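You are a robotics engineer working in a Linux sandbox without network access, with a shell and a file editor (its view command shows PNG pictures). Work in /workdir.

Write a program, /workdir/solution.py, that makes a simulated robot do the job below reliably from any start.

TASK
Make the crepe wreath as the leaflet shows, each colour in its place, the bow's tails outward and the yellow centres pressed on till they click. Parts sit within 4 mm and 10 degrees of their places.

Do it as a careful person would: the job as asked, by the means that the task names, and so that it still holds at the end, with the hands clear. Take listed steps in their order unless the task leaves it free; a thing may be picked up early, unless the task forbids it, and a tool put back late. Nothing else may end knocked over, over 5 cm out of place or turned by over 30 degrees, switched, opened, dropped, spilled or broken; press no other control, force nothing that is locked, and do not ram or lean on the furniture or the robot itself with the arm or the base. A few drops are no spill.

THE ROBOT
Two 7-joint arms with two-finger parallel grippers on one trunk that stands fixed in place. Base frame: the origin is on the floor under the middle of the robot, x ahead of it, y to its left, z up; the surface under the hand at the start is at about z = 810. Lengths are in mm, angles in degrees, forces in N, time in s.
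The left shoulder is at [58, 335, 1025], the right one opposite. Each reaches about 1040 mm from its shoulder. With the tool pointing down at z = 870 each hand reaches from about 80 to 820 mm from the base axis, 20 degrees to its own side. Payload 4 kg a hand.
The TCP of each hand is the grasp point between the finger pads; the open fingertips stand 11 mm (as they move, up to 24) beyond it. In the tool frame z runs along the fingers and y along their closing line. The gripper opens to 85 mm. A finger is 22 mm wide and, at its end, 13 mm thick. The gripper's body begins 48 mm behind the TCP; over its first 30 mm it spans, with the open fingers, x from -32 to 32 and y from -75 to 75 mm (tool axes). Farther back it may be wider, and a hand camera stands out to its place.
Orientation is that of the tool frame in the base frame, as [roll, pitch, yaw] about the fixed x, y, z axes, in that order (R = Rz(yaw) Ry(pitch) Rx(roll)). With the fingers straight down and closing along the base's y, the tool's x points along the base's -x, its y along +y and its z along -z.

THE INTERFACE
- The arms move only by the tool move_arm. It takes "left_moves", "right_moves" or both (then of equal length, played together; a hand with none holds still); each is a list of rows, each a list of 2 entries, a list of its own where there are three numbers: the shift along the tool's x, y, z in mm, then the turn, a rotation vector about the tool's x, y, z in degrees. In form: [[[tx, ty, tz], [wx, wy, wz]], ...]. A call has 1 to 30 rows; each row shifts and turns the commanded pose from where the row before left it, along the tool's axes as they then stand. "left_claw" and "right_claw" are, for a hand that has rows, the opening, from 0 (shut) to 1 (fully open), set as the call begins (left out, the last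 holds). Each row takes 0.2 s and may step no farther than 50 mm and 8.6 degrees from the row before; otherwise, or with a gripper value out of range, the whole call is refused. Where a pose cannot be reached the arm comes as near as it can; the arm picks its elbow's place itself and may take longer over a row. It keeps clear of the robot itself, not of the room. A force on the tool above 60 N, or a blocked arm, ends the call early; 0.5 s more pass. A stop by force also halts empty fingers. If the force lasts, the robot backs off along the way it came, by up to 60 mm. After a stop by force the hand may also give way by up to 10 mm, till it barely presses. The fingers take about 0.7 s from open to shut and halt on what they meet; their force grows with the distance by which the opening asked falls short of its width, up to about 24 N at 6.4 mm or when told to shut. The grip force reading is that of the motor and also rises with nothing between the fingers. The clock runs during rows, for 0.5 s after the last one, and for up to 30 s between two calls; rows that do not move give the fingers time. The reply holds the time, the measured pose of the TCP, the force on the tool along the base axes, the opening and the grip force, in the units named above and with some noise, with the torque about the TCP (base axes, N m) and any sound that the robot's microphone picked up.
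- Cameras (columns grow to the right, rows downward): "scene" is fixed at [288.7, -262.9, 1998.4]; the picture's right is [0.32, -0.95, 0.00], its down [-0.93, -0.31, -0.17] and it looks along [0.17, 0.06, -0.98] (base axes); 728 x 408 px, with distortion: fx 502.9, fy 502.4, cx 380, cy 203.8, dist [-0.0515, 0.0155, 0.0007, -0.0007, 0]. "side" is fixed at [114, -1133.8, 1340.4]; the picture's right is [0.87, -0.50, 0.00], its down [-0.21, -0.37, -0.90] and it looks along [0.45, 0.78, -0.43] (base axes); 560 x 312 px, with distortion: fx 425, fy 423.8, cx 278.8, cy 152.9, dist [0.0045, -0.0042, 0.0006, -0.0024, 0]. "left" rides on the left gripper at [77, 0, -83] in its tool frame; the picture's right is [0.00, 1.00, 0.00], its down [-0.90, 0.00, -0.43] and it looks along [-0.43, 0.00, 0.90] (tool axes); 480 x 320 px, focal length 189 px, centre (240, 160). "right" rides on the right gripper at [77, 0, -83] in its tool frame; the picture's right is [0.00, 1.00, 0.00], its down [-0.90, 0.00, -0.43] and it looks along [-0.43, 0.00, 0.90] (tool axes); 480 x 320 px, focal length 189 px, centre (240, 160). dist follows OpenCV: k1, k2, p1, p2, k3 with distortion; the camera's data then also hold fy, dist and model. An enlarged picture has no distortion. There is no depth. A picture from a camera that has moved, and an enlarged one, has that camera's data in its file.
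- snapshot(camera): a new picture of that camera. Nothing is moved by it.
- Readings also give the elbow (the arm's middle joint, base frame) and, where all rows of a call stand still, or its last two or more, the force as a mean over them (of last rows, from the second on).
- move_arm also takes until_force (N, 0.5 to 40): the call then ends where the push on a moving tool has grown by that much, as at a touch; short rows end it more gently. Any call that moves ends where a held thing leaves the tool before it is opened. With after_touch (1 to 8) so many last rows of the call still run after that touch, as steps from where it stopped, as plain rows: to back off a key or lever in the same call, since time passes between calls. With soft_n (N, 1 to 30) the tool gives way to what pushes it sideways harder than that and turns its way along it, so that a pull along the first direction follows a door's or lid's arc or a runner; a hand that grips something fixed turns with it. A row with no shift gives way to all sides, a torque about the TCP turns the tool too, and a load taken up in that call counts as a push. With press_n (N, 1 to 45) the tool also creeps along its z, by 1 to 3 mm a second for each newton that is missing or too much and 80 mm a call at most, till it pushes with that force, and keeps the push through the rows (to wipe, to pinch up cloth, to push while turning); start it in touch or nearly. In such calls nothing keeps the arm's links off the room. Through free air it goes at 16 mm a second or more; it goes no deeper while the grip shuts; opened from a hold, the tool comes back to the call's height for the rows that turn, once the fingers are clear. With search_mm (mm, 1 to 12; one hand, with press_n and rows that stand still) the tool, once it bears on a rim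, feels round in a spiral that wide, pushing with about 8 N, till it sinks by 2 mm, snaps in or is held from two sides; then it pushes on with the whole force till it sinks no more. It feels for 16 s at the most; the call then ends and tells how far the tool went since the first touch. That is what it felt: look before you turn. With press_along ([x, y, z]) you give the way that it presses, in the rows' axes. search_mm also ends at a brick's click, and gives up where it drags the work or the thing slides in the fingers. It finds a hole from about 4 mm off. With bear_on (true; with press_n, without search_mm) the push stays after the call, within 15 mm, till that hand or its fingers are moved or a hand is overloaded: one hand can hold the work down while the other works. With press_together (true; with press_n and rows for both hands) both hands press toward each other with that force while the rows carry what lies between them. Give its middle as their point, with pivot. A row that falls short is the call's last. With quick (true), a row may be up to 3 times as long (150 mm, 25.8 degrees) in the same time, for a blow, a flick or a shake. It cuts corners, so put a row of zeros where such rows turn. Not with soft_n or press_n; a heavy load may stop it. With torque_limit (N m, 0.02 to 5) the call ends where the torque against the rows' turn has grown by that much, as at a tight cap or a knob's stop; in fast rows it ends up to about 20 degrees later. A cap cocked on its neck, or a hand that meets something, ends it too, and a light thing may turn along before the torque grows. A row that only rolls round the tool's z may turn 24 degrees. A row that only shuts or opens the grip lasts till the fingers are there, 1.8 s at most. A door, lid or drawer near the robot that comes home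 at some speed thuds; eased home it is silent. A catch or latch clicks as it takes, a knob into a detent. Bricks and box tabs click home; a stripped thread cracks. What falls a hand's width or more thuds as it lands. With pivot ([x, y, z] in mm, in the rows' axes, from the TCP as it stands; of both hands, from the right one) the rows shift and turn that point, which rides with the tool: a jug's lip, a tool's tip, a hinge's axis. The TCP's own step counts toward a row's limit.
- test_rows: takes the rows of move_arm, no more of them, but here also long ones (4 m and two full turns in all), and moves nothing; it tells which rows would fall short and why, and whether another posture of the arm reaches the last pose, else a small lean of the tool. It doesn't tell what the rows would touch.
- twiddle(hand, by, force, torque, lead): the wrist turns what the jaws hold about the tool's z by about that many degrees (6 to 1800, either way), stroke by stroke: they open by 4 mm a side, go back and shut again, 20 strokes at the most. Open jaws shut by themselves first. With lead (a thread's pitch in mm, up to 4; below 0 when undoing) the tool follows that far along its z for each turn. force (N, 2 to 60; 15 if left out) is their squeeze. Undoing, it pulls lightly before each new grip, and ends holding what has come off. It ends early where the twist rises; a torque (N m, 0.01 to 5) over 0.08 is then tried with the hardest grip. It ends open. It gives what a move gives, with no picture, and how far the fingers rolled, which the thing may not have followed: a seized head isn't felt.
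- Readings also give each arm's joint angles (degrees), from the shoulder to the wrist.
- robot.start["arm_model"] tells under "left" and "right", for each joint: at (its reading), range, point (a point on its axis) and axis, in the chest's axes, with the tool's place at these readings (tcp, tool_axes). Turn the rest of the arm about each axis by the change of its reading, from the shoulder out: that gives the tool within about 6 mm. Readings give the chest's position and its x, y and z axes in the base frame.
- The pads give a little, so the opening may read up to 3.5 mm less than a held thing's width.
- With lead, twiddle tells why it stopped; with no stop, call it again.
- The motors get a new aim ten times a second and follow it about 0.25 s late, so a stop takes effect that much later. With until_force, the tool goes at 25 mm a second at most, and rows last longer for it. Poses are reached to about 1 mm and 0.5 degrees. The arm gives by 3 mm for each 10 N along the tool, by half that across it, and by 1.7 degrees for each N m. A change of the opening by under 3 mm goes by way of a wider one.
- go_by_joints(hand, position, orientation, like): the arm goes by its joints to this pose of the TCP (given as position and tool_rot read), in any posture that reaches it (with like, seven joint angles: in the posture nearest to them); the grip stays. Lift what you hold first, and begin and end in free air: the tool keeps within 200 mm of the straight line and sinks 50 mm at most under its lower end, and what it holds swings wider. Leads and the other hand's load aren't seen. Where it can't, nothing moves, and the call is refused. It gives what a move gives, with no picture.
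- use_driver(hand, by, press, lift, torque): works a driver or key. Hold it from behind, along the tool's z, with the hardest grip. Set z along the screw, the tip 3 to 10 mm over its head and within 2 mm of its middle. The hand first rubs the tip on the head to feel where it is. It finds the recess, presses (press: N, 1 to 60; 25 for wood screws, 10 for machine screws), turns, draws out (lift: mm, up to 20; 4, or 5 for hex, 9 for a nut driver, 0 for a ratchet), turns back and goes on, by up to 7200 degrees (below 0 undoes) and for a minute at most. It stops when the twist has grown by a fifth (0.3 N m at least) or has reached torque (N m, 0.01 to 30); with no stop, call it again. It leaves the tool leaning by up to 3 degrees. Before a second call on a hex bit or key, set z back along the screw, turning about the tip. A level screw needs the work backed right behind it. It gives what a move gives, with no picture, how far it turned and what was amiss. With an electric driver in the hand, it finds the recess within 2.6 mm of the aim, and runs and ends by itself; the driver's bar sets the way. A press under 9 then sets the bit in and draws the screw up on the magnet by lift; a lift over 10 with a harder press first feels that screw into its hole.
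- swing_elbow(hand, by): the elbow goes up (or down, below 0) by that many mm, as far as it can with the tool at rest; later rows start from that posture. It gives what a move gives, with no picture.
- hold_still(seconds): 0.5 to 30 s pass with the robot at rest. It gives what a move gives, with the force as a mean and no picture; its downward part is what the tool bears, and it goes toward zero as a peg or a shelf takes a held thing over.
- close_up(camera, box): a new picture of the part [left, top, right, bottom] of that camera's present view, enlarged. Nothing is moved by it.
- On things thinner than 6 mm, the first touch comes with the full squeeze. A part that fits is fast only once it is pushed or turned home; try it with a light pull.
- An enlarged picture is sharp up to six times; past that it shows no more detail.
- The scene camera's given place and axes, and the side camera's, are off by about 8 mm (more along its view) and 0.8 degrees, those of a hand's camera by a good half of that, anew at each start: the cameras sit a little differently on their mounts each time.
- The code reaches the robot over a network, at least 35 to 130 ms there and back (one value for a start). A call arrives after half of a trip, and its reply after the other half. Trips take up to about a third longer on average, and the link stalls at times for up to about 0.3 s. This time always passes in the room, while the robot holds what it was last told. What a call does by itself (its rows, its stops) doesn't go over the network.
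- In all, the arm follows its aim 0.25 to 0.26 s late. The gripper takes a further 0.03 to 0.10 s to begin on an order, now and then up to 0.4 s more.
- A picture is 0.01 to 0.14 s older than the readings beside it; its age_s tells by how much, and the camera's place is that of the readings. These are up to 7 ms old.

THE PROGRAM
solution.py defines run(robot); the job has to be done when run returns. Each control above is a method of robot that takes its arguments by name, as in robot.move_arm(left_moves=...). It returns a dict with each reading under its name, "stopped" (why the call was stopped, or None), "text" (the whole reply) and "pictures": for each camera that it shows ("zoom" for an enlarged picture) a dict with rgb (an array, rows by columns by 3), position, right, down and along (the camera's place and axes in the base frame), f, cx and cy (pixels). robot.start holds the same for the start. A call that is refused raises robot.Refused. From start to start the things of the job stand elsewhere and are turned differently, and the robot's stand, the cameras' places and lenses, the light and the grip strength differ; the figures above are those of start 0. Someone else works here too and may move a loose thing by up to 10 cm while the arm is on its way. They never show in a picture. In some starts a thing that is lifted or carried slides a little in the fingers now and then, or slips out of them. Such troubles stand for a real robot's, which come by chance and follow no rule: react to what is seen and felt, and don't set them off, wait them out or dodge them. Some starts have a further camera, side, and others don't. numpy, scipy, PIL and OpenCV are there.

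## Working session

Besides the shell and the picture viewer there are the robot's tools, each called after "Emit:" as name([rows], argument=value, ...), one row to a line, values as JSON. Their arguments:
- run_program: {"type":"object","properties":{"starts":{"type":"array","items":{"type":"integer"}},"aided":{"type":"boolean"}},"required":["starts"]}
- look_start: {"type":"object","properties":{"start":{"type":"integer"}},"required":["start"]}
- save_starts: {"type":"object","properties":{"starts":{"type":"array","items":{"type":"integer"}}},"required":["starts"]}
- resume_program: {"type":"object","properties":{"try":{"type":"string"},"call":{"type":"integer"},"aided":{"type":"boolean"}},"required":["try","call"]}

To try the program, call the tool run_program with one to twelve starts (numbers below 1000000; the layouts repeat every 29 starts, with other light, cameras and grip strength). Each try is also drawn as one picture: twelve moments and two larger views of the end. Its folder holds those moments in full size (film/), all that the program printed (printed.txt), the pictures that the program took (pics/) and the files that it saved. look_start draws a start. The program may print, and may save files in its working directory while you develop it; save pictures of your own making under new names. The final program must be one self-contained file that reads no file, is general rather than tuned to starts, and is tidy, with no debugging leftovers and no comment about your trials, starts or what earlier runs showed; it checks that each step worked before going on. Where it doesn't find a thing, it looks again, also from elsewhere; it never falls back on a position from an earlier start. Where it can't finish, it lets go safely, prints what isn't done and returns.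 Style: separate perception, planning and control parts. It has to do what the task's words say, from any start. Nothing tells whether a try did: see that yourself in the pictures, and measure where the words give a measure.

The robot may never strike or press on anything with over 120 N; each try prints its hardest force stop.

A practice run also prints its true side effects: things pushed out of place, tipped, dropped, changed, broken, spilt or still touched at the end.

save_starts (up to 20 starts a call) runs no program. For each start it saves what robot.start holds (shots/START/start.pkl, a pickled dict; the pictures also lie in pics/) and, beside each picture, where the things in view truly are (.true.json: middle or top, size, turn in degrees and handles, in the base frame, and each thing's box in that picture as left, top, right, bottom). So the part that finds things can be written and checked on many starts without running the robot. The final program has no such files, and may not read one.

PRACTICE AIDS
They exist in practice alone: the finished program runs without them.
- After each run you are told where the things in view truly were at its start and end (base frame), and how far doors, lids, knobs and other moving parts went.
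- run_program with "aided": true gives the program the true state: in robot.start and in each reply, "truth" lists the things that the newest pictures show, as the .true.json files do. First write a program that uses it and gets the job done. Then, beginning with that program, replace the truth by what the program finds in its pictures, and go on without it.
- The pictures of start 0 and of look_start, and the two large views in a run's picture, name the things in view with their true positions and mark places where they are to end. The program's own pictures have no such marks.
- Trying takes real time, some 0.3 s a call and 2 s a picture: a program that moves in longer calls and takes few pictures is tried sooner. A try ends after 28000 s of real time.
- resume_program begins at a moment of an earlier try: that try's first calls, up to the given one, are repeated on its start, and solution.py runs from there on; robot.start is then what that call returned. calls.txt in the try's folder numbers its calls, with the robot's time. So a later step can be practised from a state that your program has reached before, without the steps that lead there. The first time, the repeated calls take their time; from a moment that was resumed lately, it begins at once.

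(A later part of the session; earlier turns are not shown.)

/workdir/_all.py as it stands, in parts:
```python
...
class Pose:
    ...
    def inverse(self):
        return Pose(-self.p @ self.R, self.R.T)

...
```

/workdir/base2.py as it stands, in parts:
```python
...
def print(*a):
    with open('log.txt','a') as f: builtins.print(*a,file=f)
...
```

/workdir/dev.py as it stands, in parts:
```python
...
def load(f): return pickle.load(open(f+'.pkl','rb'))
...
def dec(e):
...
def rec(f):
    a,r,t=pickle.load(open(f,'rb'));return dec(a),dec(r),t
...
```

```bash
cd /workdir; cat src/h_job.py devtail.py dev.py
```

```text
# ======================================================================================
# The job
# ======================================================================================

# Stances from which the left hand looks over the table; the right hand takes their mirror images.
SURVEY = np.array([(440, 120, 1190, 0, 35), (470, 120, 1190, 0, 56), (350, 150, 1190, 0, 15),
                   (460, 540, 1190, 15, 32)], float)
GRIPPER_BOX = [110, 150, 370, 320]
TRIES = 7


class Job:
    def __init__(self, robot):
        self.hands = {side: Hand(robot, side) for side in ("left", "right")}
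        self.shoulders = {side: hand.shoulder for side, hand in self.hands.items()}
        self.scene = Scene()
        self.surveys = self.looks = 0
        self.calibrated = {side: 0.0 for side in self.hands}

    # ---- Getting about

    def travel(self, hand, goal, opening=None):
        """Takes a hand to a stance over the table, with the other one out of the way."""
        for other in self.hands.values():
            if other is not hand and apart(other.pose.p, other.park) > 40:
                self.cross(other, other.park)
        self.cross(hand, goal, opening)

    def cross(self, hand, goal, opening=None):
        hand.rise_to(CRUISE)
        spheres = hand_spheres(opening or hand.opening)
        if hand.load:
            rim = hand.load.pose @ circle(hand.load.part.kind.radius - 6, 6, 10)
            spheres = np.vstack([spheres, np.c_[rim, np.full((len(rim), 2), 6)]])
        obstacles = Obstacles(self.scene) if self.scene.ring else None
        cost, path = plan_route(hand.shoulder, stance_of(hand.aim), goal, obstacles, spheres)
        if cost > 2 * TOO_COSTLY:
            raise Setback(f"no clear way for the {hand.side} hand")
        hand.follow(path, opening)
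        if hand.load and not hand.holding:
            raise Setback(f"the {hand.load.part.kind.name} slipped")

    # ---- Looking

    def survey(self):
        """Looks over the whole table with both hands, each time from other places."""
        aside = self.surveys and 70 * toward(137.5 * self.surveys + 60) * [0.6, 1, 0]
        self.surveys += 1
        shots = []
        for hand in self.hands.values():
            for stance in moved(SURVEY, aside) * [1, hand.sign, 1, hand.sign, 1]:
                self.travel(hand, stance, FULLY_OPEN)
                shots.append((hand, hand.pose, hand.snapshot()))
                if self.calibrated[hand.side] < 0.9:
                    mount, share = camera_mount(hand.enlarged(GRIPPER_BOX))
                    if share > self.calibrated[hand.side]:
                        hand.mount, self.calibrated[hand.side] = mount, share

        def views(blockers):
            return [View(picture, pose @ hand.mount,
                         [pose @ solid for solid in gripper_solids(FULLY_OPEN)] + blockers)
                    for hand, pose, picture in shots]

        scene = self.scene
        score, scene.leaflet = find_leaflet([view for number, view in enumerate(views([]))
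                                             if number % len(SURVEY) < 2])
        ring = spot_wreath(views(scene.card_solids()), scene.mounted)[1]
        if score < 0.5 or ring is None:
            raise Setback("the ring and the leaflet were not both seen")
        scene.ring = ring
        self.find_wreath(min(self.hands.values(), key=lambda hand: apart(hand.shoulder, ring.p)))
        scene.loose = find_parts(views(scene.card_solids() + scene.wreath_solids()), 620)
        scene.loose = scene.sure_parts()
        places = [scene.ring @ circle(RING_RADIUS, 0)] + [part.pose.p for part in scene.sure_parts()]
        scene.outline = np.vstack(places + ([] if scene.outline is None else [scene.outline]))

    def look_from_above(self, hand, point):
        """A picture of the table around a point, each time from another side or distance."""
        distance, side = 340 + 40 * (self.looks % 3), 1 if self.looks % 2 else -1
        self.looks += 1
        cost, stance = plan_vantage(self.scene, hand.shoulder, point, distance, side)
        if cost < TOO_COSTLY:
            self.travel(hand, stance)
        return hand.snapshot()

    def notice(self, hand, picture, sight):
        return self.scene.notice(hand.view(picture, self.scene.card_solids() + self.scene.wreath_solids()), sight)

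    def find_wreath(self, hand):
        """Finds the wreath afresh, and with it the parts around it."""
        scene = self.scene
        for _ in range(6):
            picture = self.look_from_above(hand, scene.ring.p)
            rough = spot_wreath([hand.view(picture, scene.card_solids())], scene.mounted)[1]
            if rough is None:
                continue
            view = hand.view(hand.close_up(rough @ circle(165, 20)), scene.card_solids())
            scene.ring, share = fit_wreath(view, scene.mounted, rough)
            in_view = sample(view.open, view.project(rough @ circle(PEG_CIRCLE, 20))[None]).mean()
            if share > 0.55 and in_view > 0.8 and (scene.mounted or self.find_key(hand)):
                self.notice(hand, picture, 420)
                return
        raise Setback("the wreath was not found")

    def find_key(self, hand):
        """Turns the bare ring's frame to its key. False if no peg stands out as the key."""
        feet = [self.scene.ring @ peg_pose(peg) for peg in range(PEGS)]
        likeness = [key_likeness(hand.view(hand.close_up(foot @ circle(20, 15))), foot) for foot in feet]
        runner_up, key = np.argsort(likeness)[-2:]
        self.scene.ring = Pose.level(self.scene.ring.p, feet[key].yaw)
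        return likeness[key] > max(0.05, likeness[runner_up] + 0.15)

    def search_near(self, hand, point, kind):
        """Looks for a part around a place where it was last."""
        for _ in range(2):
            found = self.notice(hand, self.look_from_above(hand, point), 420)
            if any(part.kind is kind and apart(part.pose.p, point) < 130 for part in found):
                return

    # ---- Taking and setting down

    def pick(self, parts, peg):
        """Takes one of the parts. Returns the hand, and the arm that is to take over, if any."""
        scene = self.scene
        plan = plan_pick(scene, self.shoulders, self.hands, parts, peg)
        if plan.cost > TOO_COSTLY:
            plan.part.score -= 0.1
            raise Setback(f"no way to take the {plan.part.kind.name}")
        hand = self.hands[plan.side]
        self.travel(hand, moved(plan.stance, (CRUISE + 6) * UP), FULLY_OPEN)
        hand.raise_elbow()
        part = self.examine(hand, plan.part)
        plan = plan_pick(scene, self.shoulders, [hand.side], [part], peg)
        if plan.cost > TOO_COSTLY:
            raise Setback(f"no way to take the {part.kind.name}")
        self.travel(hand, moved(plan.stance, CRUISE * UP), plan.grip.opening)
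        self.take(hand, part, plan.grip, plan.stance)
        return hand, plan.onward

    def examine(self, hand, expected):
        """The part under the hand, as it lies now."""
        scene, kind, picture = self.scene, expected.kind, hand.snapshot()
        found = [part for part in self.notice(hand, picture, 240) if overlap(part, expected)]
        part = found[0] if found else expected
        if part.kind is kind:
            view = hand.view(picture, scene.card_solids())
            pose, share = fit_lying(view, kind, part.pose, 5, 24 if kind in BLOOMS else 12)
            if share > (0.5 if found else 0.75):
                part.pose, part.score = pose, 1.0
                scene.loose = [other for other in scene.loose if other is not part] + [part]
                return part
            scene.loose = [other for other in scene.loose if other is not part]
        self.search_near(hand, expected.pose.p, kind)
        raise Setback(f"the {kind.name} is not where it was")

    def take(self, hand, part, grip, stance):
        kind = part.kind
        if hand.feel_down(stance, grip.opening) > kind.height - grip.tip_height - 3.5:
            raise Setback(f"the fingers met something above the {kind.name}")
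        hand.grip()
        if abs(hand.opening - grip.width) > 2.5:
            raise Setback(f"the fingers missed the {kind.name}")
        view = hand.view(hand.close_up(part.pose @ circle(max(0.75 * kind.radius, 20), 6)))
        off_middle = (hand.pose.inverse() @ part.pose.p)[1]
        pose, share = fit_lying(view, kind, part.pose.shifted(-off_middle * hand.pose.R[:, 1]), 3, 8)
        if share < 0.5:
            raise Setback(f"the {kind.name} was not seen between the fingers")
        self.scene.loose = [other for other in self.scene.loose if other is not part]
        hand.load = Load(part, grip, hand.pose.inverse() @ pose)
        hand.rise_to(CRUISE)

    def set_down(self, hand, onward):
        """Lays the load on a free spot, handy for the arm that takes it next."""
        part, grasp = hand.load.part, stance_of(hand.load.pose.inverse())[None]
        part.pose = Pose.level(np.r_[hand.pose.p[:2], TABLE_Z], 0)
        costs, stances = plan_spots(self.scene, hand.shoulder, part, grasp, self.shoulders[onward])
        stance = stances[best_of(costs)]
        self.travel(hand, moved(stance, CRUISE * UP))
        if hand.feel_down(moved(stance, -3 * UP)) > 9:
            self.scene.loose.append(Part(part.kind, Pose.level(np.r_[hand.pose.p[:2], TABLE_Z], 0), 0.0))
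            hand.rise_to(CRUISE)
            self.notice(hand, self.look_from_above(hand, np.r_[stance[:2], TABLE_Z]), 420)
            raise Setback("the spot was not free")
        lying = hand.pose @ hand.load.pose
        part.pose, part.moves = Pose.level(np.r_[lying.p[:2], TABLE_Z], lying.yaw), part.moves + 1
        hand.release()
        self.scene.loose.append(part)
        hand.rise_to(CRUISE)

    # ---- Mounting

    def plan_seat(self, hand, peg):
        grasp = stance_of(hand.load.pose.inverse())[None]
        costs, stances, lookouts = plan_seats(self.scene, hand.shoulder, hand.load.part.kind, peg, grasp)
        best = best_of(costs)
        if costs[best] > TOO_COSTLY:
            raise Setback("the peg is out of reach with this grip")
        return stances[best], lookouts[best]

    def sight_peg(self, hand, peg):
        """From beside the peg, measures it and the load. False if the wreath is not where it was."""
        scene, load = self.scene, hand.load
        self.travel(hand, self.plan_seat(hand, peg)[1])
        picture = hand.close_up(np.vstack([scene.ring @ peg_pose(peg) @ circle(32, 15),
                                           hand.pose @ load.pose @ circle(24, 6)]))
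        held, share = fit_held(hand.inner_view(picture), load.part.kind, load.pose)
        change = load.pose.inverse() @ held
        if share < 0.45 or change.lean > 20 or np.linalg.norm(change.p) > 7:
            raise Setback(f"the {load.part.kind.name} has shifted in the fingers")
        if np.linalg.norm(change.p) > 0.7 or np.linalg.norm(turn_vector(change.R)) > 2.5:
            load.pose = held
        ring, share, peg_share = fit_peg(hand.view(picture, scene.card_solids()), scene.mounted, scene.ring, peg)
        if share < 0.5 or peg_share < 0.5:
            return False
        scene.ring = ring
        return True

    def insert(self, hand, peg, search):
        """Lowers the load onto its peg and presses it home. False if it does not get there."""
        kind, stance = hand.load.part.kind, self.plan_seat(hand, peg)[0]
        seat, depth = self.scene.seat(kind, peg).p, peg_height(peg) - kind.seat + 3.5
        self.travel(hand, moved(stance, (TABLE_Z + CRUISE - seat[2]) * UP))
        if hand.feel_down(moved(stance, depth * UP)) < 3:
            hand.wait()
            hand.centre_load(seat)
            heard = hand.press_down(kind.press, depth, search)
            for force in (1, 1.6):
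                gap = (hand.pose @ hand.load.pose).p[2] - seat[2]
                if gap < 1.2 and (kind is not CENTRE or "snap" in heard) or not hand.holding:
                    break
                heard += hand.press_down(force * kind.press, max(gap, 0) + 4)
            gap = (hand.pose @ hand.load.pose).p[2] - seat[2]
            hand.ease_off()
            if hand.holding and (("snap" in heard) if kind is CENTRE else abs(gap) < 2):
                return True
        hand.rise_to(CRUISE)
        return False

    def mount(self, hand, peg):
        kind, failures = hand.load.part.kind, 0
        for _ in range(6):
            if not self.sight_peg(hand, peg):
                self.find_wreath(hand)
            elif self.insert(hand, peg, search=3 if failures else None):
                hand.release()
                self.scene.mounted.append((kind, peg))
                hand.rise_to(CRUISE + 25)
                return
            else:
                failures += 1
                if failures == 3:
                    break
        raise Setback(f"the {kind.name} did not go on")

    def inspect(self, hand, kind, peg):
        """Checks that the part just mounted sits in its place."""
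        scene = self.scene
        hand.wait(3, FULLY_OPEN)
        view = hand.view(hand.close_up(scene.ring @ peg_pose(peg) @ circle(55, 15)), scene.card_solids())
        ring, share, _ = fit_peg(view, scene.mounted, scene.ring, peg)
        seat = ring @ seat_pose(kind, peg)
        pose, part_share = fit_lying(view, kind, seat, 3, 12)
        return share > 0.5 and part_share > 0.5 and apart(pose.p, seat.p) < 3 and abs(wrap(pose.yaw - seat.yaw)) < 7

    # ---- The steps

    def advance(self, kind, peg):
        """Does the next thing toward a step: clears its place, brings its part nearer, or mounts it."""
        scene = self.scene
        if scene.outline is None or not scene.at_hand(kind):
            self.survey()
            if not scene.at_hand(kind):
                raise Setback(f"no {kind.name} is in sight")
        blocking = in_the_way(scene, kind, peg)
        strangers = [part for part in blocking if part.kind is not kind or len(blocking) > 1]
        hand, onward = self.pick(strangers[:1], None) if strangers else self.pick(blocking or scene.at_hand(kind), peg)
        if onward:
            self.set_down(hand, onward)
        else:
            self.mount(hand, peg)
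            self.inspect(hand, kind, peg)

    def recover(self):
        """Leaves both hands empty, above the table and in the usual posture."""
        for hand in self.hands.values():
            hand.wait()
            hand.aim = hand.pose
            if hand.holding:
                self.set_down(hand, hand.side)
            elif hand.load:
                kind, place = hand.load.part.kind, np.r_[hand.pose.p[:2], TABLE_Z]
                hand.load = None
                self.search_near(hand, place, kind)
            elif hand.opening < 26:
                hand.wait(3, 33)
            hand.rise_to(CRUISE)
            if hand.joints[5] < 0 or abs(hand.joints[4:]).max() > 168:
                hand.go(moved(hand.stance, 120 * UP - 80 * toward(hand.stance[3])))
                hand.unwind()

    def do_step(self, kind, peg):
        setbacks, troubled = 0, False
        for _ in range(4 * TRIES):
            try:
                if troubled:
                    self.recover()
                    troubled = False
                if (kind, peg) in self.scene.mounted:
                    return
                self.advance(kind, peg)
            except Setback as setback:
                setbacks, troubled = setbacks + 1, True
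                if setbacks == TRIES:
                    raise Setback(f"{kind.name} on peg {peg}: {setback}") from setback

    def withdraw(self):
        for hand in self.hands.values():
            self.cross(hand, hand.park)


def run(robot):
    job = Job(robot)
    try:
        for kind, peg in STEPS:
            job.do_step(kind, peg)
    except Setback as setback:
        print("Stopped at the", setback)
    job.withdraw()


# ---------------- development only ----------------
import pickle, time, builtins, traceback, functools, copyreg
np.set_printoptions(suppress=True, precision=1, linewidth=250)
_S = dict(n=0, clock=0, truth=[], t0=time.time(), ev=[])
def _log(*a):
    with open('log.txt', 'a') as f: builtins.print('%.0f' % _S['clock'], *a, file=f)
def _enc(x):
    if isinstance(x, View): return ('V', cv2.imencode('.jpg', x.rgb.astype(np.uint8), [1, 98, cv2.IMWRITE_JPEG_SAMPLING_FACTOR, cv2.IMWRITE_JPEG_SAMPLING_FACTOR_444])[1], x.focal, x.middle, _enc(x.camera), np.packbits(x.open))
    if isinstance(x, Pose): return ('P', x.p, x.R)
    if isinstance(x, Kind): return ('K', KINDS.index(x))
    if isinstance(x, Part): return ('T', _enc(x.kind), _enc(x.pose), x.score, x.moves)
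    if isinstance(x, Scene): return ('S', _enc(x.leaflet), _enc(x.ring), _enc(x.mounted), _enc(x.loose), x.outline)
    if isinstance(x, (list, tuple)): return ('L', [_enc(i) for i in x])
    return ('X', x)
def _fmt(x):
    if isinstance(x, Pose): return '%s y%.1f' % (x.p, x.yaw) if x.lean < 1 else '%s r%s' % (x.p, turn_vector(x.R))
    if isinstance(x, Kind): return x.name
    if isinstance(x, Part): return '%s%s:%.2f' % (x.kind.name[:3], x.pose.p[:2].astype(int), x.score)
    if isinstance(x, Hand): return x.side
    if isinstance(x, Pick): return 'c%.1f %s %s g%d %s %s' % (x.cost, x.side, _fmt(x.part), x.grip.heading, x.stance, x.onward)
    if isinstance(x, (list, tuple)): return '(' + ' '.join(_fmt(i) for i in x[:24]) + ')'
    if isinstance(x, (float, np.floating)): return '%.2f' % x
    if isinstance(x, (View, Scene, Job, Grip, dict)): return ''
    return str(x)
def _record(name):
    f = globals()[name]
    def g(*a):
        r = f(*a); _S['n'] += 1
        pickle.dump((_enc(a), _enc(r), _S['truth']), open('v%03d_%s.pkl' % (_S['n'], name), 'wb'))
        _log('   v%03d' % _S['n'], name, _fmt(r)); return r
    globals()[name] = g
for _n in ('fit_lying', 'fit_held', 'fit_peg', 'fit_wreath', 'key_likeness', 'spot_wreath', 'find_parts', 'find_leaflet'): _record(_n)
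def _trace(cls, name, args=True):
    f = getattr(cls, name)
    def g(self, *a, **k):
        _log('>', name, _fmt(a) if args else '', k or '')
        try: r = f(self, *a, **k)
        except Setback as e:
            if not getattr(e, 'seen', 0): _log('SETBACK', name, e); _S['ev'].append('%.0f:%s' % (_S['clock'], e)); e.seen = 1
            raise
        if r is not None: _log('<', name, _fmt(r))
        if r is False: _S['ev'].append('%.0f:%s' % (_S['clock'], name))
        return r
    setattr(cls, name, g)
for _n in _TRACED.split():
    if hasattr(Job, _n): _trace(Job, _n)
_pp = plan_pick
def plan_pick(scene, *a):
    r = _pp(scene, *a); _log('   plan', _fmt(r)); pickle.dump(_enc(scene), open('scene_%04d.pkl' % _S['clock'], 'wb')); return r
_cm = camera_mount
def camera_mount(p):
    r = _cm(p); _log('   mount', r[0].p - CAMERA.p, '%.2f' % r[1]); return r
class _Robot:
    def __init__(s, r): s.r = r; s.start = r.start; s.Refused = r.Refused; s.n = 0
    def __getattr__(s, name):
        def g(**k):
            o = getattr(s.r, name)(**k); s.n += 1
            if 'clock' in o: _S['clock'] = o['clock']
            if o.get('truth'): _S['truth'] = o['truth']
            if name not in ('snapshot', 'close_up'):
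                h = k.get('hand') or ('left' if 'left_moves' in k else 'right')
                R = Rotation.from_euler('xyz', o[h + '_tool_rot'], degrees=True).as_matrix()
                heard = [l for l in o['text'].split('\n') if 'heard' in l or 'search' in l or 'felt' in l]
                _log('      #%d' % s.n, name[:4], h[0], len(k.get(h + '_moves', [])), {q: round(v, 2) for q, v in k.items() if isinstance(v, (int, float))} or '', stance_of(Pose(o[h + '_position'], R)), 'F', o[h + '_contact_force'], 'w', o[h + '_grip_width'], 'j', np.array(o[h + '_joint angles']).astype(int), (o['stopped'] or '')[:110], *heard)
            return o
        return g
_run = run
def run(robot):
    _Job = Job.__init__
    def init(self, r): _Job(self, r); _S['job'] = self
    Job.__init__ = init
    try: _run(_Robot(robot))
    except Exception: _log(traceback.format_exc()); raise
    finally:
        builtins.print('dev: mounted', len(_S['job'].scene.mounted), 'real %.0f cpu %.0f' % (time.time() - _S['t0'], time.process_time()), '; '.join(_S['ev'])[:500])
        _log('END', len(_S['job'].scene.mounted), _S['ev'])
import glob,pickle,os,sys
_src=''.join(open(f).read() for f in sorted(glob.glob('/workdir/src/[a-y]_*.py')))
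open('/workdir/_all.py','w').write(_src)
from _all import *
np.set_printoptions(suppress=True,precision=2,linewidth=200)
def load(f): return pickle.load(open(f+'.pkl','rb'))
def show(view,shape,pose,s=2,col=(0,255,255),im=None):
    if im is None: im=cv2.resize(view.rgb.astype(np.uint8),None,fx=s,fy=s,interpolation=cv2.INTER_CUBIC)
    P,_=visible_edges(view,shape,pose)
    for u in view.project(pose@P)*s: cv2.circle(im,(int(u[0]),int(u[1])),1,col,-1)
    return im
def sheet(ims,cols,out='/workdir/m.png',w=None):
    ims=list(ims)
    if w: ims=[cv2.resize(i,(w,w*i.shape[0]//i.shape[1]),interpolation=cv2.INTER_AREA) for i in ims]
    while len(ims)%cols: ims.append(ims[0]*0)
    cv2.imwrite(out,np.vstack([np.hstack(ims[i:i+cols]) for i in range(0,len(ims),cols)])[...,::-1])
def dec(e):
    t=e[0]
    if t=='V':
        rgb=cv2.imdecode(e[1],1);v=View(dict(rgb=rgb,f=e[2],cx=e[3][0],cy=e[3][1]),dec(e[4]));v.open=np.unpackbits(e[5])[:v.open.size].reshape(v.open.shape);return v
    if t=='P': return Pose(e[1],e[2])
    if t=='K': return KINDS[e[1]]
    if t=='T': return Part(dec(e[1]),dec(e[2]),e[3],e[4])
    if t=='S': return Scene(dec(e[1]),dec(e[2]),[tuple(m) for m in dec(e[3])],dec(e[4]),e[5])
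    if t=='L': return [dec(i) for i in e[1]]
    return e[1]
def rec(f):
    a,r,t=pickle.load(open(f,'rb'));return dec(a),dec(r),t
def vis(f,s=1):
    a,r,t=rec(f);n=f.split('/')[-1][5:-4];v=a[0]
    if n in('fit_lying','fit_held','fit_seated'): im=show(v,a[1].shape,r[0],s)
    elif n in('fit_peg','fit_wreath'): im=show(v,wreath_shape([tuple(m) for m in a[1]]),r[0],s)
    elif n=='key_likeness': im=show(v,KEY,a[1],s)
    else:
        v=v[0] if isinstance(v,list) else v;im=cv2.resize(v.rgb.astype(np.uint8),None,fx=s,fy=s)
        if n=='find_parts':
            for p in r: u=v.project(p.pose.p)*s;cv2.putText(im,p.kind.name[:2]+'%d'%(p.score*100),(int(u[0]),int(u[1])),0,.4,(0,0,255))
    cv2.putText(im,f.split('/')[-2][4:]+' '+f.split('/')[-1][:-4],(4,14),0,.5,(255,255,255));return im
def views(run,nums,cols=4,s=1,w=None):
    sheet([vis(glob.glob(f'runs/{run}/v{n:03d}_*')[0],s) for n in nums],cols,w=w)
def over(v,L,s=1.5):
    im=cv2.resize(v.rgb.astype(np.uint8),None,fx=s,fy=s);P=CARD_STAND
    for a in P:
        for b in P:
            pts=L@(a+np.linspace(0,1,40)[:,None]*(b-a));q=v.camera.inverse()@pts
            if (abs(a-b)>1).sum()==1 or abs((a-b)[1])<1:
                for u in v.project(pts[q[:,2]>20])*s: cv2.circle(im,(int(u[0]),int(u[1])),1,(0,255,255),-1)
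    return im
```

```bash
cd /workdir; ls runs/011_start8/ | grep -E "v1(39|40|41)"; cat > t9.py <<'E'
from dev import *
f=glob.glob('runs/011_start8/v140_*')[0]
a,r,t=rec(f); v=a[0]; v=v[0] if isinstance(v,list) else v
print(v.rgb.shape, v.camera.p)
sc=dec(pickle.load(open(sorted(glob.glob('runs/011_start8/scene_*'))[-1],'rb')))
print(sc.leaflet.p, sc.leaflet.yaw)
def back(u,z):
    d=v.camera.R@np.r_[(np.array(u)-v.middle)/v.focal,1]; return v.camera.p+d*(z-v.camera.p[2])/d[2]
for u in [(1005,604),(1010,650),(1035,785),(1095,606),(937,707),(700,670),(1148,573)]:
    u=((u[0]-624)/1.3,(u[1]-416)/1.3)
    print(u,[sc.leaflet.inverse()@back(u,z) for z in (810,816,822)])
im=cv2.resize(v.rgb.astype(np.uint8),None,fx=3,fy=3,interpolation=cv2.INTER_CUBIC)
cv2.imwrite('m.png',im[...,::-1])
print([ (x['name'], x) for x in t if 'leaflet' in str(x)][:2])
E
python t9.py
```

```text
v139_fit_lying.pkl
v140_find_parts.pkl
v141_fit_lying.pkl
(320, 480, 3) [ 976.64  137.69 1023.63]
[ 868. -192.  810.] 1.0
(293.0769230769231, 144.6153846153846) [array([234.69, 216.51,   0.  ]), array([231.31, 219.63,   6.  ]), array([227.93, 222.76,  12.  ])]
(296.9230769230769, 180.0) [array([184.79, 233.17,   0.  ]), array([182.82, 235.82,   6.  ]), array([180.84, 238.48,  12.  ])]
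(316.15384615384613, 283.8461538461538) [array([ 81.02, 259.83,   0.  ]), array([ 81.96, 261.74,   6.  ]), array([ 82.89, 263.65,  12.  ])]
(362.3076923076923, 146.15384615384616) [array([207.26, 125.93,   0.  ]), array([204.65, 131.6 ,   6.  ]), array([202.04, 137.26,  12.  ])]
(240.76923076923077, 223.84615384615384) [array([153.24, 313.93,   0.  ]), array([152.15, 314.32,   6.  ]), array([151.06, 314.71,  12.  ])]
(58.46153846153846, 195.3846153846154) [array([241.05, 509.9 ,   0.  ]), array([237.49, 504.78,   6.  ]), array([233.93, 499.67,  12.  ])]
(403.07692307692304, 120.76923076923076) [array([230.94,  40.51,   0.  ]), array([227.67,  48.58,   6.  ]), array([224.4 ,  56.65,  12.  ])]
[]
```

View /workdir/m.png

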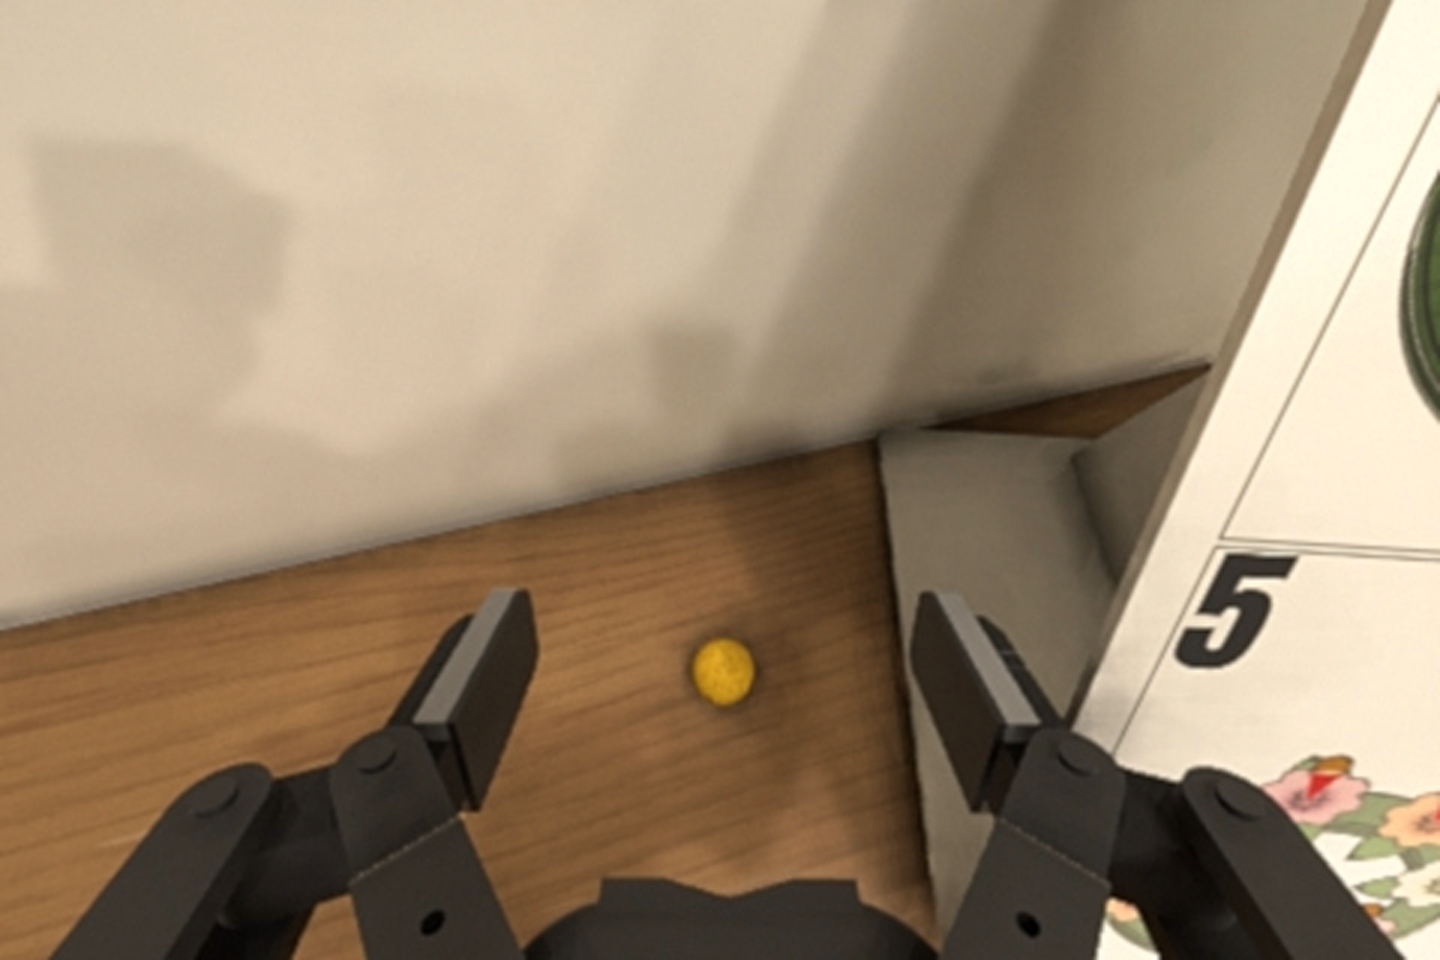

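```bash
cd /workdir; ls runs/011_start8/ runs/011_start8/film | grep -v -E "^v[0-9]|^scene_"; cat runs/011_start8/printed.txt | head -40; python - <<'E'
import glob,cv2,numpy as np
fs=sorted(glob.glob('runs/011_start8/film/*'))
ims=[cv2.imread(f) for f in fs];print([i.shape for i in ims])
ims=[cv2.resize(i,(480,480*i.shape[0]//i.shape[1]),interpolation=cv2.INTER_AREA) for i in ims[:12]]
cv2.imwrite('m.png',np.vstack([np.hstack(ims[i:i+3]) for i in range(0,12,3)]))
E
```

```text
runs/011_start8/:
calls.txt
film
film.png
log.txt
pics
printed.txt
solution.py

runs/011_start8/film:
00_0s.png
01_24s.png
02_97s.png
03_123s.png
04_157s.png
05_202s.png
06_289s.png
07_360s.png
08_448s.png
09_552s.png
10_758s.png
11_883s.png
dev: mounted 19 real 1380 cpu 166 791:the fingers met something above the yellow centre; 845:sight_peg
[(400, 640, 3), (400, 640, 3), (400, 640, 3), (400, 640, 3), (400, 640, 3), (400, 640, 3), (400, 640, 3), (400, 640, 3), (400, 640, 3), (400, 640, 3), (400, 640, 3), (400, 640, 3)]
```

View /workdir/m.png

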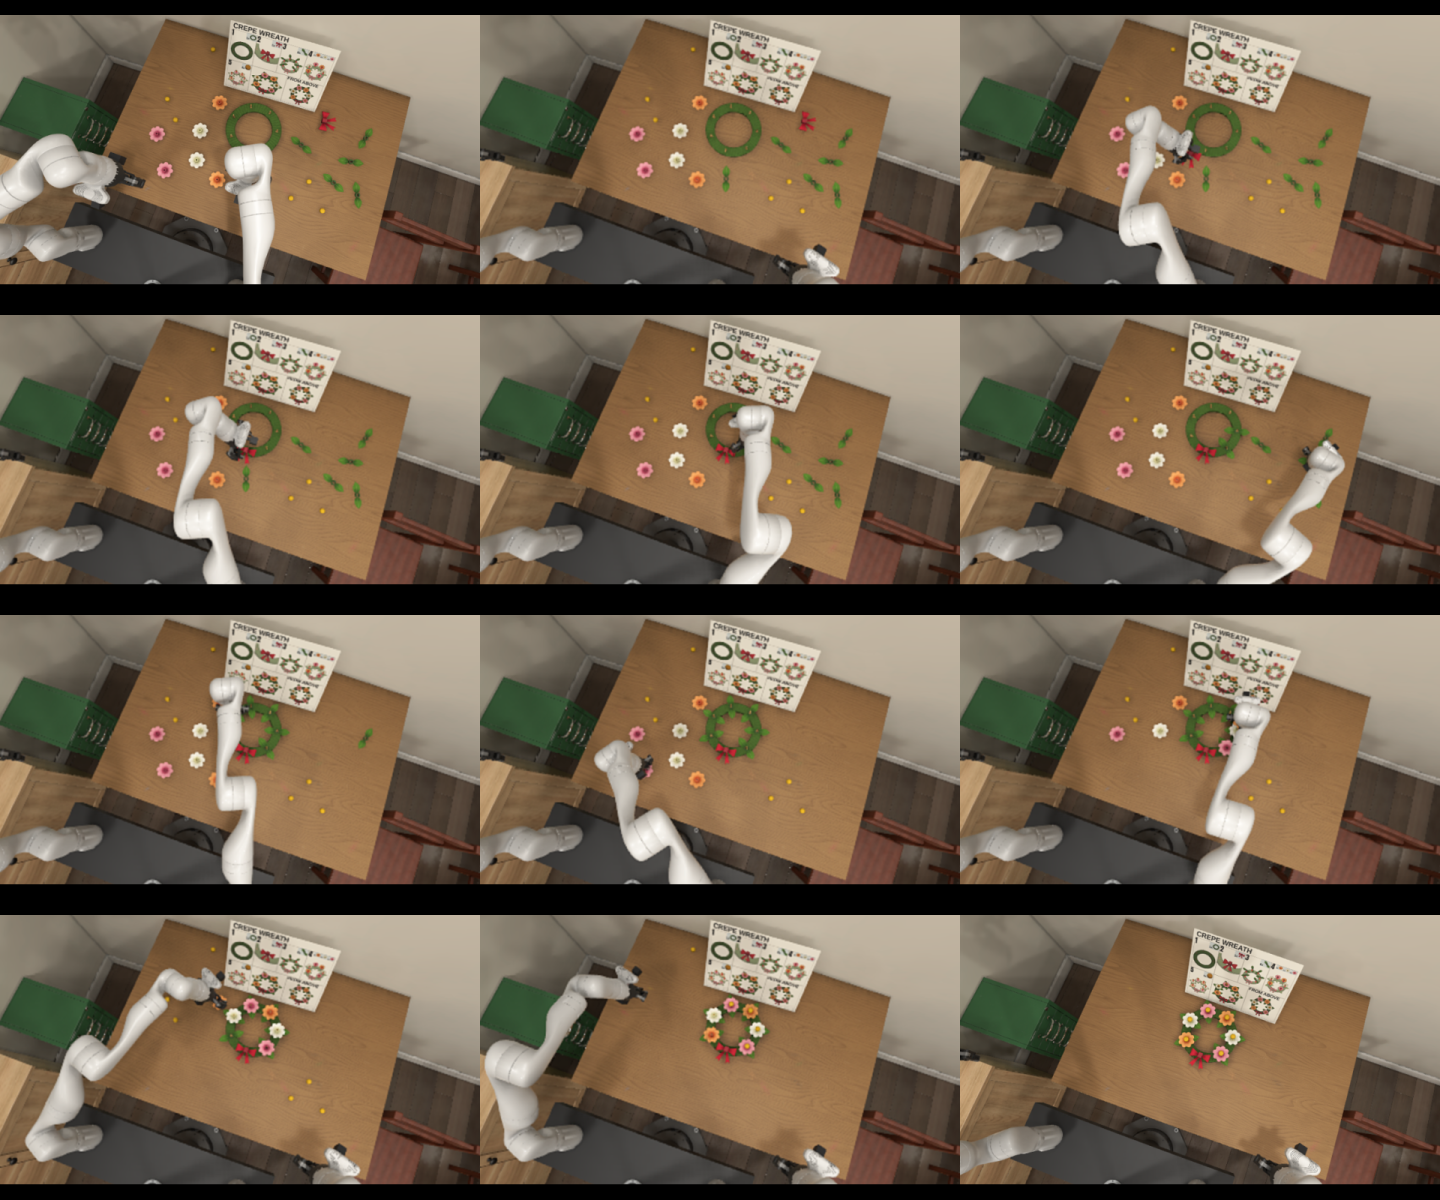

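```bash
cd /workdir; awk '$1>=745 && $1<=850' runs/011_start8/log.txt | cut -c1-220
```

```text
746       #422 move l 17 {'left_claw': 1.0} [718.3 227.9 906.7 -15.2  23.9] F [0.7, -0.3, -0.2] w 85.3 j [ 20  40  22  80 -30  39  29] 
746 > examine (left yel[720 228]:0.88) 
746    v133 find_parts (yel[719 229]:0.84)
746    v134 fit_lying ([721.3 228.  810. ] y0.0 0.83)
746 < examine yel[721 228]:1.00
746    plan c2.0 left yel[721 228]:1.00 g345 [718.5 228.8 838.  345.   24. ] None
750       #424 move l 3 {'left_claw': 0.37} [718.2 228.7 902.1 -15.2  23.9] F [0.5, -0.3, 0.1] w 31.8 j [ 19  41  22  81 -30  39  29] 
750 > take (left yel[721 228]:1.00  [718.5 228.8 838.  345.   24. ]) 
754       #425 move l 16 {'until_force': 3.5, 'left_claw': 0.37} [719.2 229.5 838.3 -15.2  23.9] F [-0.2, -0.1, -0.1] w 31.8 j [ 17  46  17  84 -32  30  33] 
756       #426 move l 4 {'left_claw': 0.0} [719.  229.4 838.1 -15.2  23.9] F [0.5, 0.6, -0.6] w 20.6 j [ 17  46  17  84 -32  30  33] 
756    v135 fit_lying ([721.  228.7 810. ] y0.0 0.83)
758       #428 move l 4  [719.  230.  901.8 -15.2  23.9] F [0.5, 0.2, -0.6] w 20.6 j [ 19  41  21  81 -29  39  29] 
758 < pick (left None)
758 > mount (left 5) 
758 > sight_peg (left 5) 
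761       #429 move l 11  [674.3 -94.4 901.1 -28.1  24. ] F [0.6, 0.9, -0.1] w 20.6 j [ 47  52  26  59 -24  48   6] 
761    v136 fit_held ([-9.3  0.  26.4] r[-171.4   22.8  -36.2] 1.00)
761    v137 fit_peg ([ 719.1 -176.4  810. ] y-179.6 0.95 0.96)
761 < sight_peg True
761 > insert (left 5) {'search': None}
763       #431 move l 4  [739.6 -76.6 901.3 -27.5  23.9] F [0.2, 0.1, -0.3] w 20.6 j [ 39  59  25  43 -24  57   6] 
764       #432 move l 6 {'until_force': 3.5} [738.5 -78.2 886.7 -27.5  23.9] F [-0.3, 0.0, -0.8] w 20.6 j [ 40  59  25  45 -25  54   6] 
766       #433 move l 2  [738.7 -78.1 886.8 -27.5  23.9] F [-0.9, 0.3, -0.1] w 20.6 j [ 40  59  25  44 -25  54   6] 
768       #434 move l 7 {'press_n': 16} [740.  -78.5 874.5 -27.6  24.6] F [-3.4, 2.8, 13.4] w 20.6 j [ 40  60  25  46 -25  52   7]  heard: snap
769       #435 move l 2  [740.  -78.5 874.5 -27.8  24.5] F [-2.1, 0.8, 10.8] w 20.6 j [ 39  60  24  46 -25  52   7] 
770       #436 move l 2  [740.1 -78.5 874.5 -27.8  24.5] F [-1.7, 1.9, 8.4] w 20.6 j [ 39  60  24  46 -25  52   7] 
771       #437 move l 2  [740.1 -78.6 874.5 -27.7  24.4] F [0.0, 0.5, 7.5] w 20.6 j [ 39  60  24  46 -25  52   7] 
771 < insert True
773       #438 move l 3 {'left_claw': 0.37} [740.  -78.6 874.5 -27.8  24.5] F [0.3, 0.6, -0.4] w 32.2 j [ 39  60  24  46 -24  52   7] 
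774       #439 move l 4  [739.1 -77.7 919.1 -27.7  23.8] F [0.2, 0.0, -0.4] w 32.2 j [ 39  58  25  41 -23  59   5] 
775       #440 move l 3  [739.  -77.8 919.1 -27.7  23.8] F [-0.1, -0.1, -0.5] w 32.2 j [ 39  58  25  41 -23  59   5] 
775 > inspect (left yellow centre 5) 
777       #441 move l 3 {'left_claw': 1.0} [739.  -77.7 919.1 -27.7  23.8] F [0.1, -0.9, 0.8] w 84.8 j [ 39  58  25  41 -23  59   5] 
777    v138 fit_peg ([ 720.4 -177.   810. ] y-179.9 0.98 0.99)
777    v139 fit_lying ([742.1 -79.4 846.2] y77.3 0.93)
777 < inspect True
777 > do_step (yellow centre 6) 
777 > pick ((yel[1015  125]:0.71) 6) 
777    plan c13.0 left yel[1015  125]:0.71 g345 [1001.7  129.   834.3  345.    55. ] right
782       #443 move l 11 {'left_claw': 1.0} [1001.2  131.6  898.   -14.9   55. ] F [0.0, 0.9, -1.4] w 84.8 j [ 13  73  14  30 -32  23  21] 
784       #444 move l 3  [1001.   129.1  904.1  -14.8   55.2] F [0.4, 0.3, -0.2] w 84.8 j [ 14  72  14  30 -31  24  20] 
784 > examine (left yel[1015  125]:0.71) 
784    v140 find_parts (yel[1014  125]:0.84)
784    v141 fit_lying ([1015.  124.  810.] y0.0 1.00)
784 < examine yel[1014  124]:1.00
784    plan c13.0 left yel[1014  124]:1.00 g345 [1001.2  127.7  834.3  345.    55. ] right
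787       #446 move l 3 {'left_claw': 0.37} [999.7 124.8 902.8 -15.9  55.3] F [-9.3, -0.1, 4.2] w 35.3 j [ 13  72  13  30 -32  23  22] 
788       #447 move l 3  [999.6 125.6 902.4 -15.7  55.3] F [-8.9, 1.2, 4.1] w 35.3 j [ 13  72  13  30 -32  23  22] 
790       #448 move l 3  [999.6 125.8 902.4 -15.7  55.3] F [-9.3, 1.6, 4.3] w 35.3 j [ 13  72  13  30 -32  23  22] 
790 > take (left yel[1014  124]:1.00  [1001.2  127.7  834.3  345.    55. ]) 
791       #449 move l 17 {'until_force': 3.5, 'left_claw': 0.37} [1000.5  128.1  901.   -15.5   55.3] F [-0.8, 0.6, 0.6] w 33.4 j [ 13  72  13  30 -31  23  21] stopped in row 3 (left hand): the force on the tool changed 
791 SETBACK take the fingers met something above the yellow centre
791 > recover () 
792       #450 move l 2  [1001.2  127.8  899.8  -14.7   55. ] F [0.5, 0.3, -0.1] w 32.0 j [ 14  73  15  30 -31  24  19] 
793       #451 move r 2  [ 288.5 -499.6 1138.3  -15.     0.2] F [0.3, 0.2, 0.0] w 84.8 j [-10  -5  23  94   2  90  19] 
793 > pick ((yel[1014  124]:1.00) 6) 
793    plan c13.0 left yel[1014  124]:1.00 g345 [1001.2  127.7  834.3  345.    55. ] right
798       #452 move l 3 {'left_claw': 1.0} [1001.3  127.   904.6  -15.1   54.8] F [0.6, -0.2, 0.2] w 85.2 j [ 14  73  15  29 -31  25  19] 
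798 > examine (left yel[1014  124]:1.00) 
798    v142 find_parts (yel[1015  124]:0.86)
798    v143 fit_lying ([1014.6  123.8  810. ] y0.0 1.00)
798 < examine yel[1014  123]:1.00
798    plan c13.0 left yel[1014  123]:1.00 g345 [1000.8  127.5  834.3  345.    55. ] right
802       #454 move l 3 {'left_claw': 0.37} [999.9 128.1 898.7 -15.2  54.9] F [0.6, 0.1, 0.0] w 31.6 j [ 14  73  14  30 -31  23  20] 
802 > take (left yel[1014  123]:1.00  [1000.8  127.5  834.3  345.    55. ]) 
806       #455 move l 16 {'until_force': 3.5, 'left_claw': 0.37} [1001.6  127.6  834.3  -15.2   54.9] F [0.7, 0.2, -0.4] w 31.6 j [ 13  78  11  30 -31  18  23] 
808       #456 move l 4 {'left_claw': 0.0} [1001.6  127.8  834.3  -15.2   54.9] F [0.1, 0.0, 0.2] w 20.9 j [ 13  78  11  30 -31  18  23] 
808    v144 fit_lying ([1014.7  124.2  810. ] y-0.0 0.86)
810       #458 move l 4  [1000.1  127.7  897.4  -15.2   54.8] F [-0.5, -0.2, -0.6] w 20.9 j [ 14  73  13  30 -30  23  20] 
810 < pick (left right)
810 > set_down (left right) 
814       #459 move l 15  [595.4 -10.5 898.9 269.9  54.9] F [-0.1, 0.5, 0.0] w 20.9 j [-17  61 -51  84 -18  36  95] 
818       #460 move l 16 {'until_force': 3.5} [596.4 -11.3 834.2 269.9  54.9] F [-0.1, 0.3, 0.4] w 20.9 j [-16  68 -50  84 -16  31  99] stopped in row 16 (left hand): the force on the tool changed by as much as was asked
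819       #461 move l 3 {'left_claw': 0.37} [595.2 -11.7 834.3 269.9  54.9] F [0.3, -0.2, 0.1] w 32.3 j [-16  68 -50  84 -16  31  99] 
821       #462 move l 4  [595.1 -10.8 897.2 269.5  55.1] F [-0.3, -1.7, 0.3] w 32.3 j [-17  62 -51  83 -17  37  94] 
821 > pick ((yel[596 -24]:1.00) 6) 
821    plan c0.2 right yel[596 -24]:1.00 g105 [596.4 -24.9 835.6  30.1   0. ] None
827       #463 move l 22  [ 291.6  498.5 1142.    14.9    0. ] F [-0.5, 0.9, 0.0] w 32.3 j [-39  -3  -2  92   0  91  21] 
832       #464 move r 18 {'right_claw': 1.0} [596.4 -25.  905.5  30.1   0.2] F [0.3, 0.1, -0.6] w 84.8 j [27 48 -5 58  4 73 -1] 
832 > examine (right yel[596 -24]:1.00) 
832    v145 find_parts (yel[595 -24]:0.67)
832    v146 fit_lying ([596.4 -24.6 810. ] y0.0 0.86)
832 < examine yel[596 -24]:1.00
832    plan c0.2 right yel[596 -24]:1.00 g30 [596.4 -24.6 835.6  30.    0. ] None
836       #466 move r 3 {'right_claw': 0.37} [596.4 -25.1 900.   30.1   0. ] F [0.2, 0.7, 0.1] w 32.1 j [27 49 -5 58  4 73 -1] 
836 > take (right yel[596 -24]:1.00  [596.4 -24.6 835.6  30.    0. ]) 
839       #467 move r 16 {'until_force': 3.5, 'right_claw': 0.37} [596.2 -24.6 842.   30.1   0. ] F [-0.5, 0.1, 1.0] w 32.1 j [27 52 -4 62  4 65 -2] stopped in row 15 (right hand): the force on the tool changed by as muc
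841       #468 move r 4 {'right_claw': 0.0} [596.  -23.8 841.7  30.1   0. ] F [0.2, -0.8, -0.7] w 20.3 j [27 52 -4 62  4 65 -2] 
841    v147 fit_lying ([596.  -23.8 810. ] y-0.0 0.99)
843       #470 move r 4  [596.  -23.6 906.1  30.1   0. ] F [0.2, 0.1, -0.9] w 20.3 j [27 48 -5 57  4 73 -1] 
843 < pick (right None)
843 > mount (right 6) 
843 > sight_peg (right 6) 
845       #471 move r 6  [ 628.8 -159.6  905.6   23.9   -0. ] F [0.5, 0.3, 0.5] w 20.3 j [14 45 -4 64  2 70  5] 
845    v148 fit_held ([ 0.7  0.  30.8] r[-173.7  -46.7   -0. ] 1.00)
845    v149 fit_peg ([ 724.  -182.2  810. ] y-179.6 0.16 0.13)
845 < sight_peg False
845 > find_wreath (right) 
848       #473 move r 7  [ 590.4 -101.5 1066.2   15.1   20. ] F [0.0, -0.3, 0.4] w 20.3 j [ 23  22  -2  77   4  60 -11] 
848    v150 spot_wreath (0.55 [ 686.6 -166.9  810. ] y180.0)
848    v151 fit_wreath ([ 686.9 -166.4  810. ] y176.7 0.81)
848    v152 find_parts ()
848 > sight_peg (right 6) 
```

```bash
cd /workdir; python - <<'E'
import glob,cv2,numpy as np
a=cv2.imread('runs/011_start8/film/10_758s.png');b=cv2.imread('runs/011_start8/film/11_883s.png')
c=lambda i: cv2.resize(i[10:230,220:500],None,fx=2.6,fy=2.6,interpolation=cv2.INTER_CUBIC)
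cv2.imwrite('m.png',np.hstack([c(a),c(b)]))
E
ls runs/011_start8/pics | tail -40; cat shots/8/pics/000_scene.true.json | head -c 600
```

```text
431_zoom.json
431_zoom.png
443_zoom.json
443_zoom.png
445_right.json
445_right.png
449_zoom.json
449_zoom.png
453_zoom.json
453_zoom.png
465_zoom.json
465_zoom.png
468_left.json
468_left.png
472_zoom.json
472_zoom.png
476_zoom.json
476_zoom.png
488_zoom.json
488_zoom.png
491_left.json
491_left.png
500_left.json
500_left.png
504_zoom.json
504_zoom.png
512_right.json
512_right.png
517_zoom.json
517_zoom.png
520_zoom.json
520_zoom.png
522_right.json
522_right.png
523_zoom.json
523_zoom.png
525_zoom.json
525_zoom.png
538_zoom.json
538_zoom.png
{"time_s": 0.0, "things": [{"name": "wreath ring", "centre": [714.0, -176.0, 832.0], "size": [240.0, 239.0, 44.0], "yaw": -90.0, "tilt": 0, "foot_top_z": [810.0, 854.0], "box": [342, 133, 427, 206]}, {"name": "leaf pair", "centre": [503.0, -216.0, 814.0], "size": [112.0, 30.0, 9.0], "yaw": -162.0, "tilt": 0, "foot_top_z": [810.0, 819.0]}, {"name": "pink crepe bloom", "centre": [425.0, 117.0, 816.0], "size": [70.0, 70.0, 13.0], "yaw": -79.0, "tilt": 0, "foot_top_z": [810.0, 823.0], "box": [238, 223, 263, 248]}, {"name": "leaf pair", "centre": [608.0, -567.0, 814.0], "size": [112.0, 30.0, 9.0], 
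```

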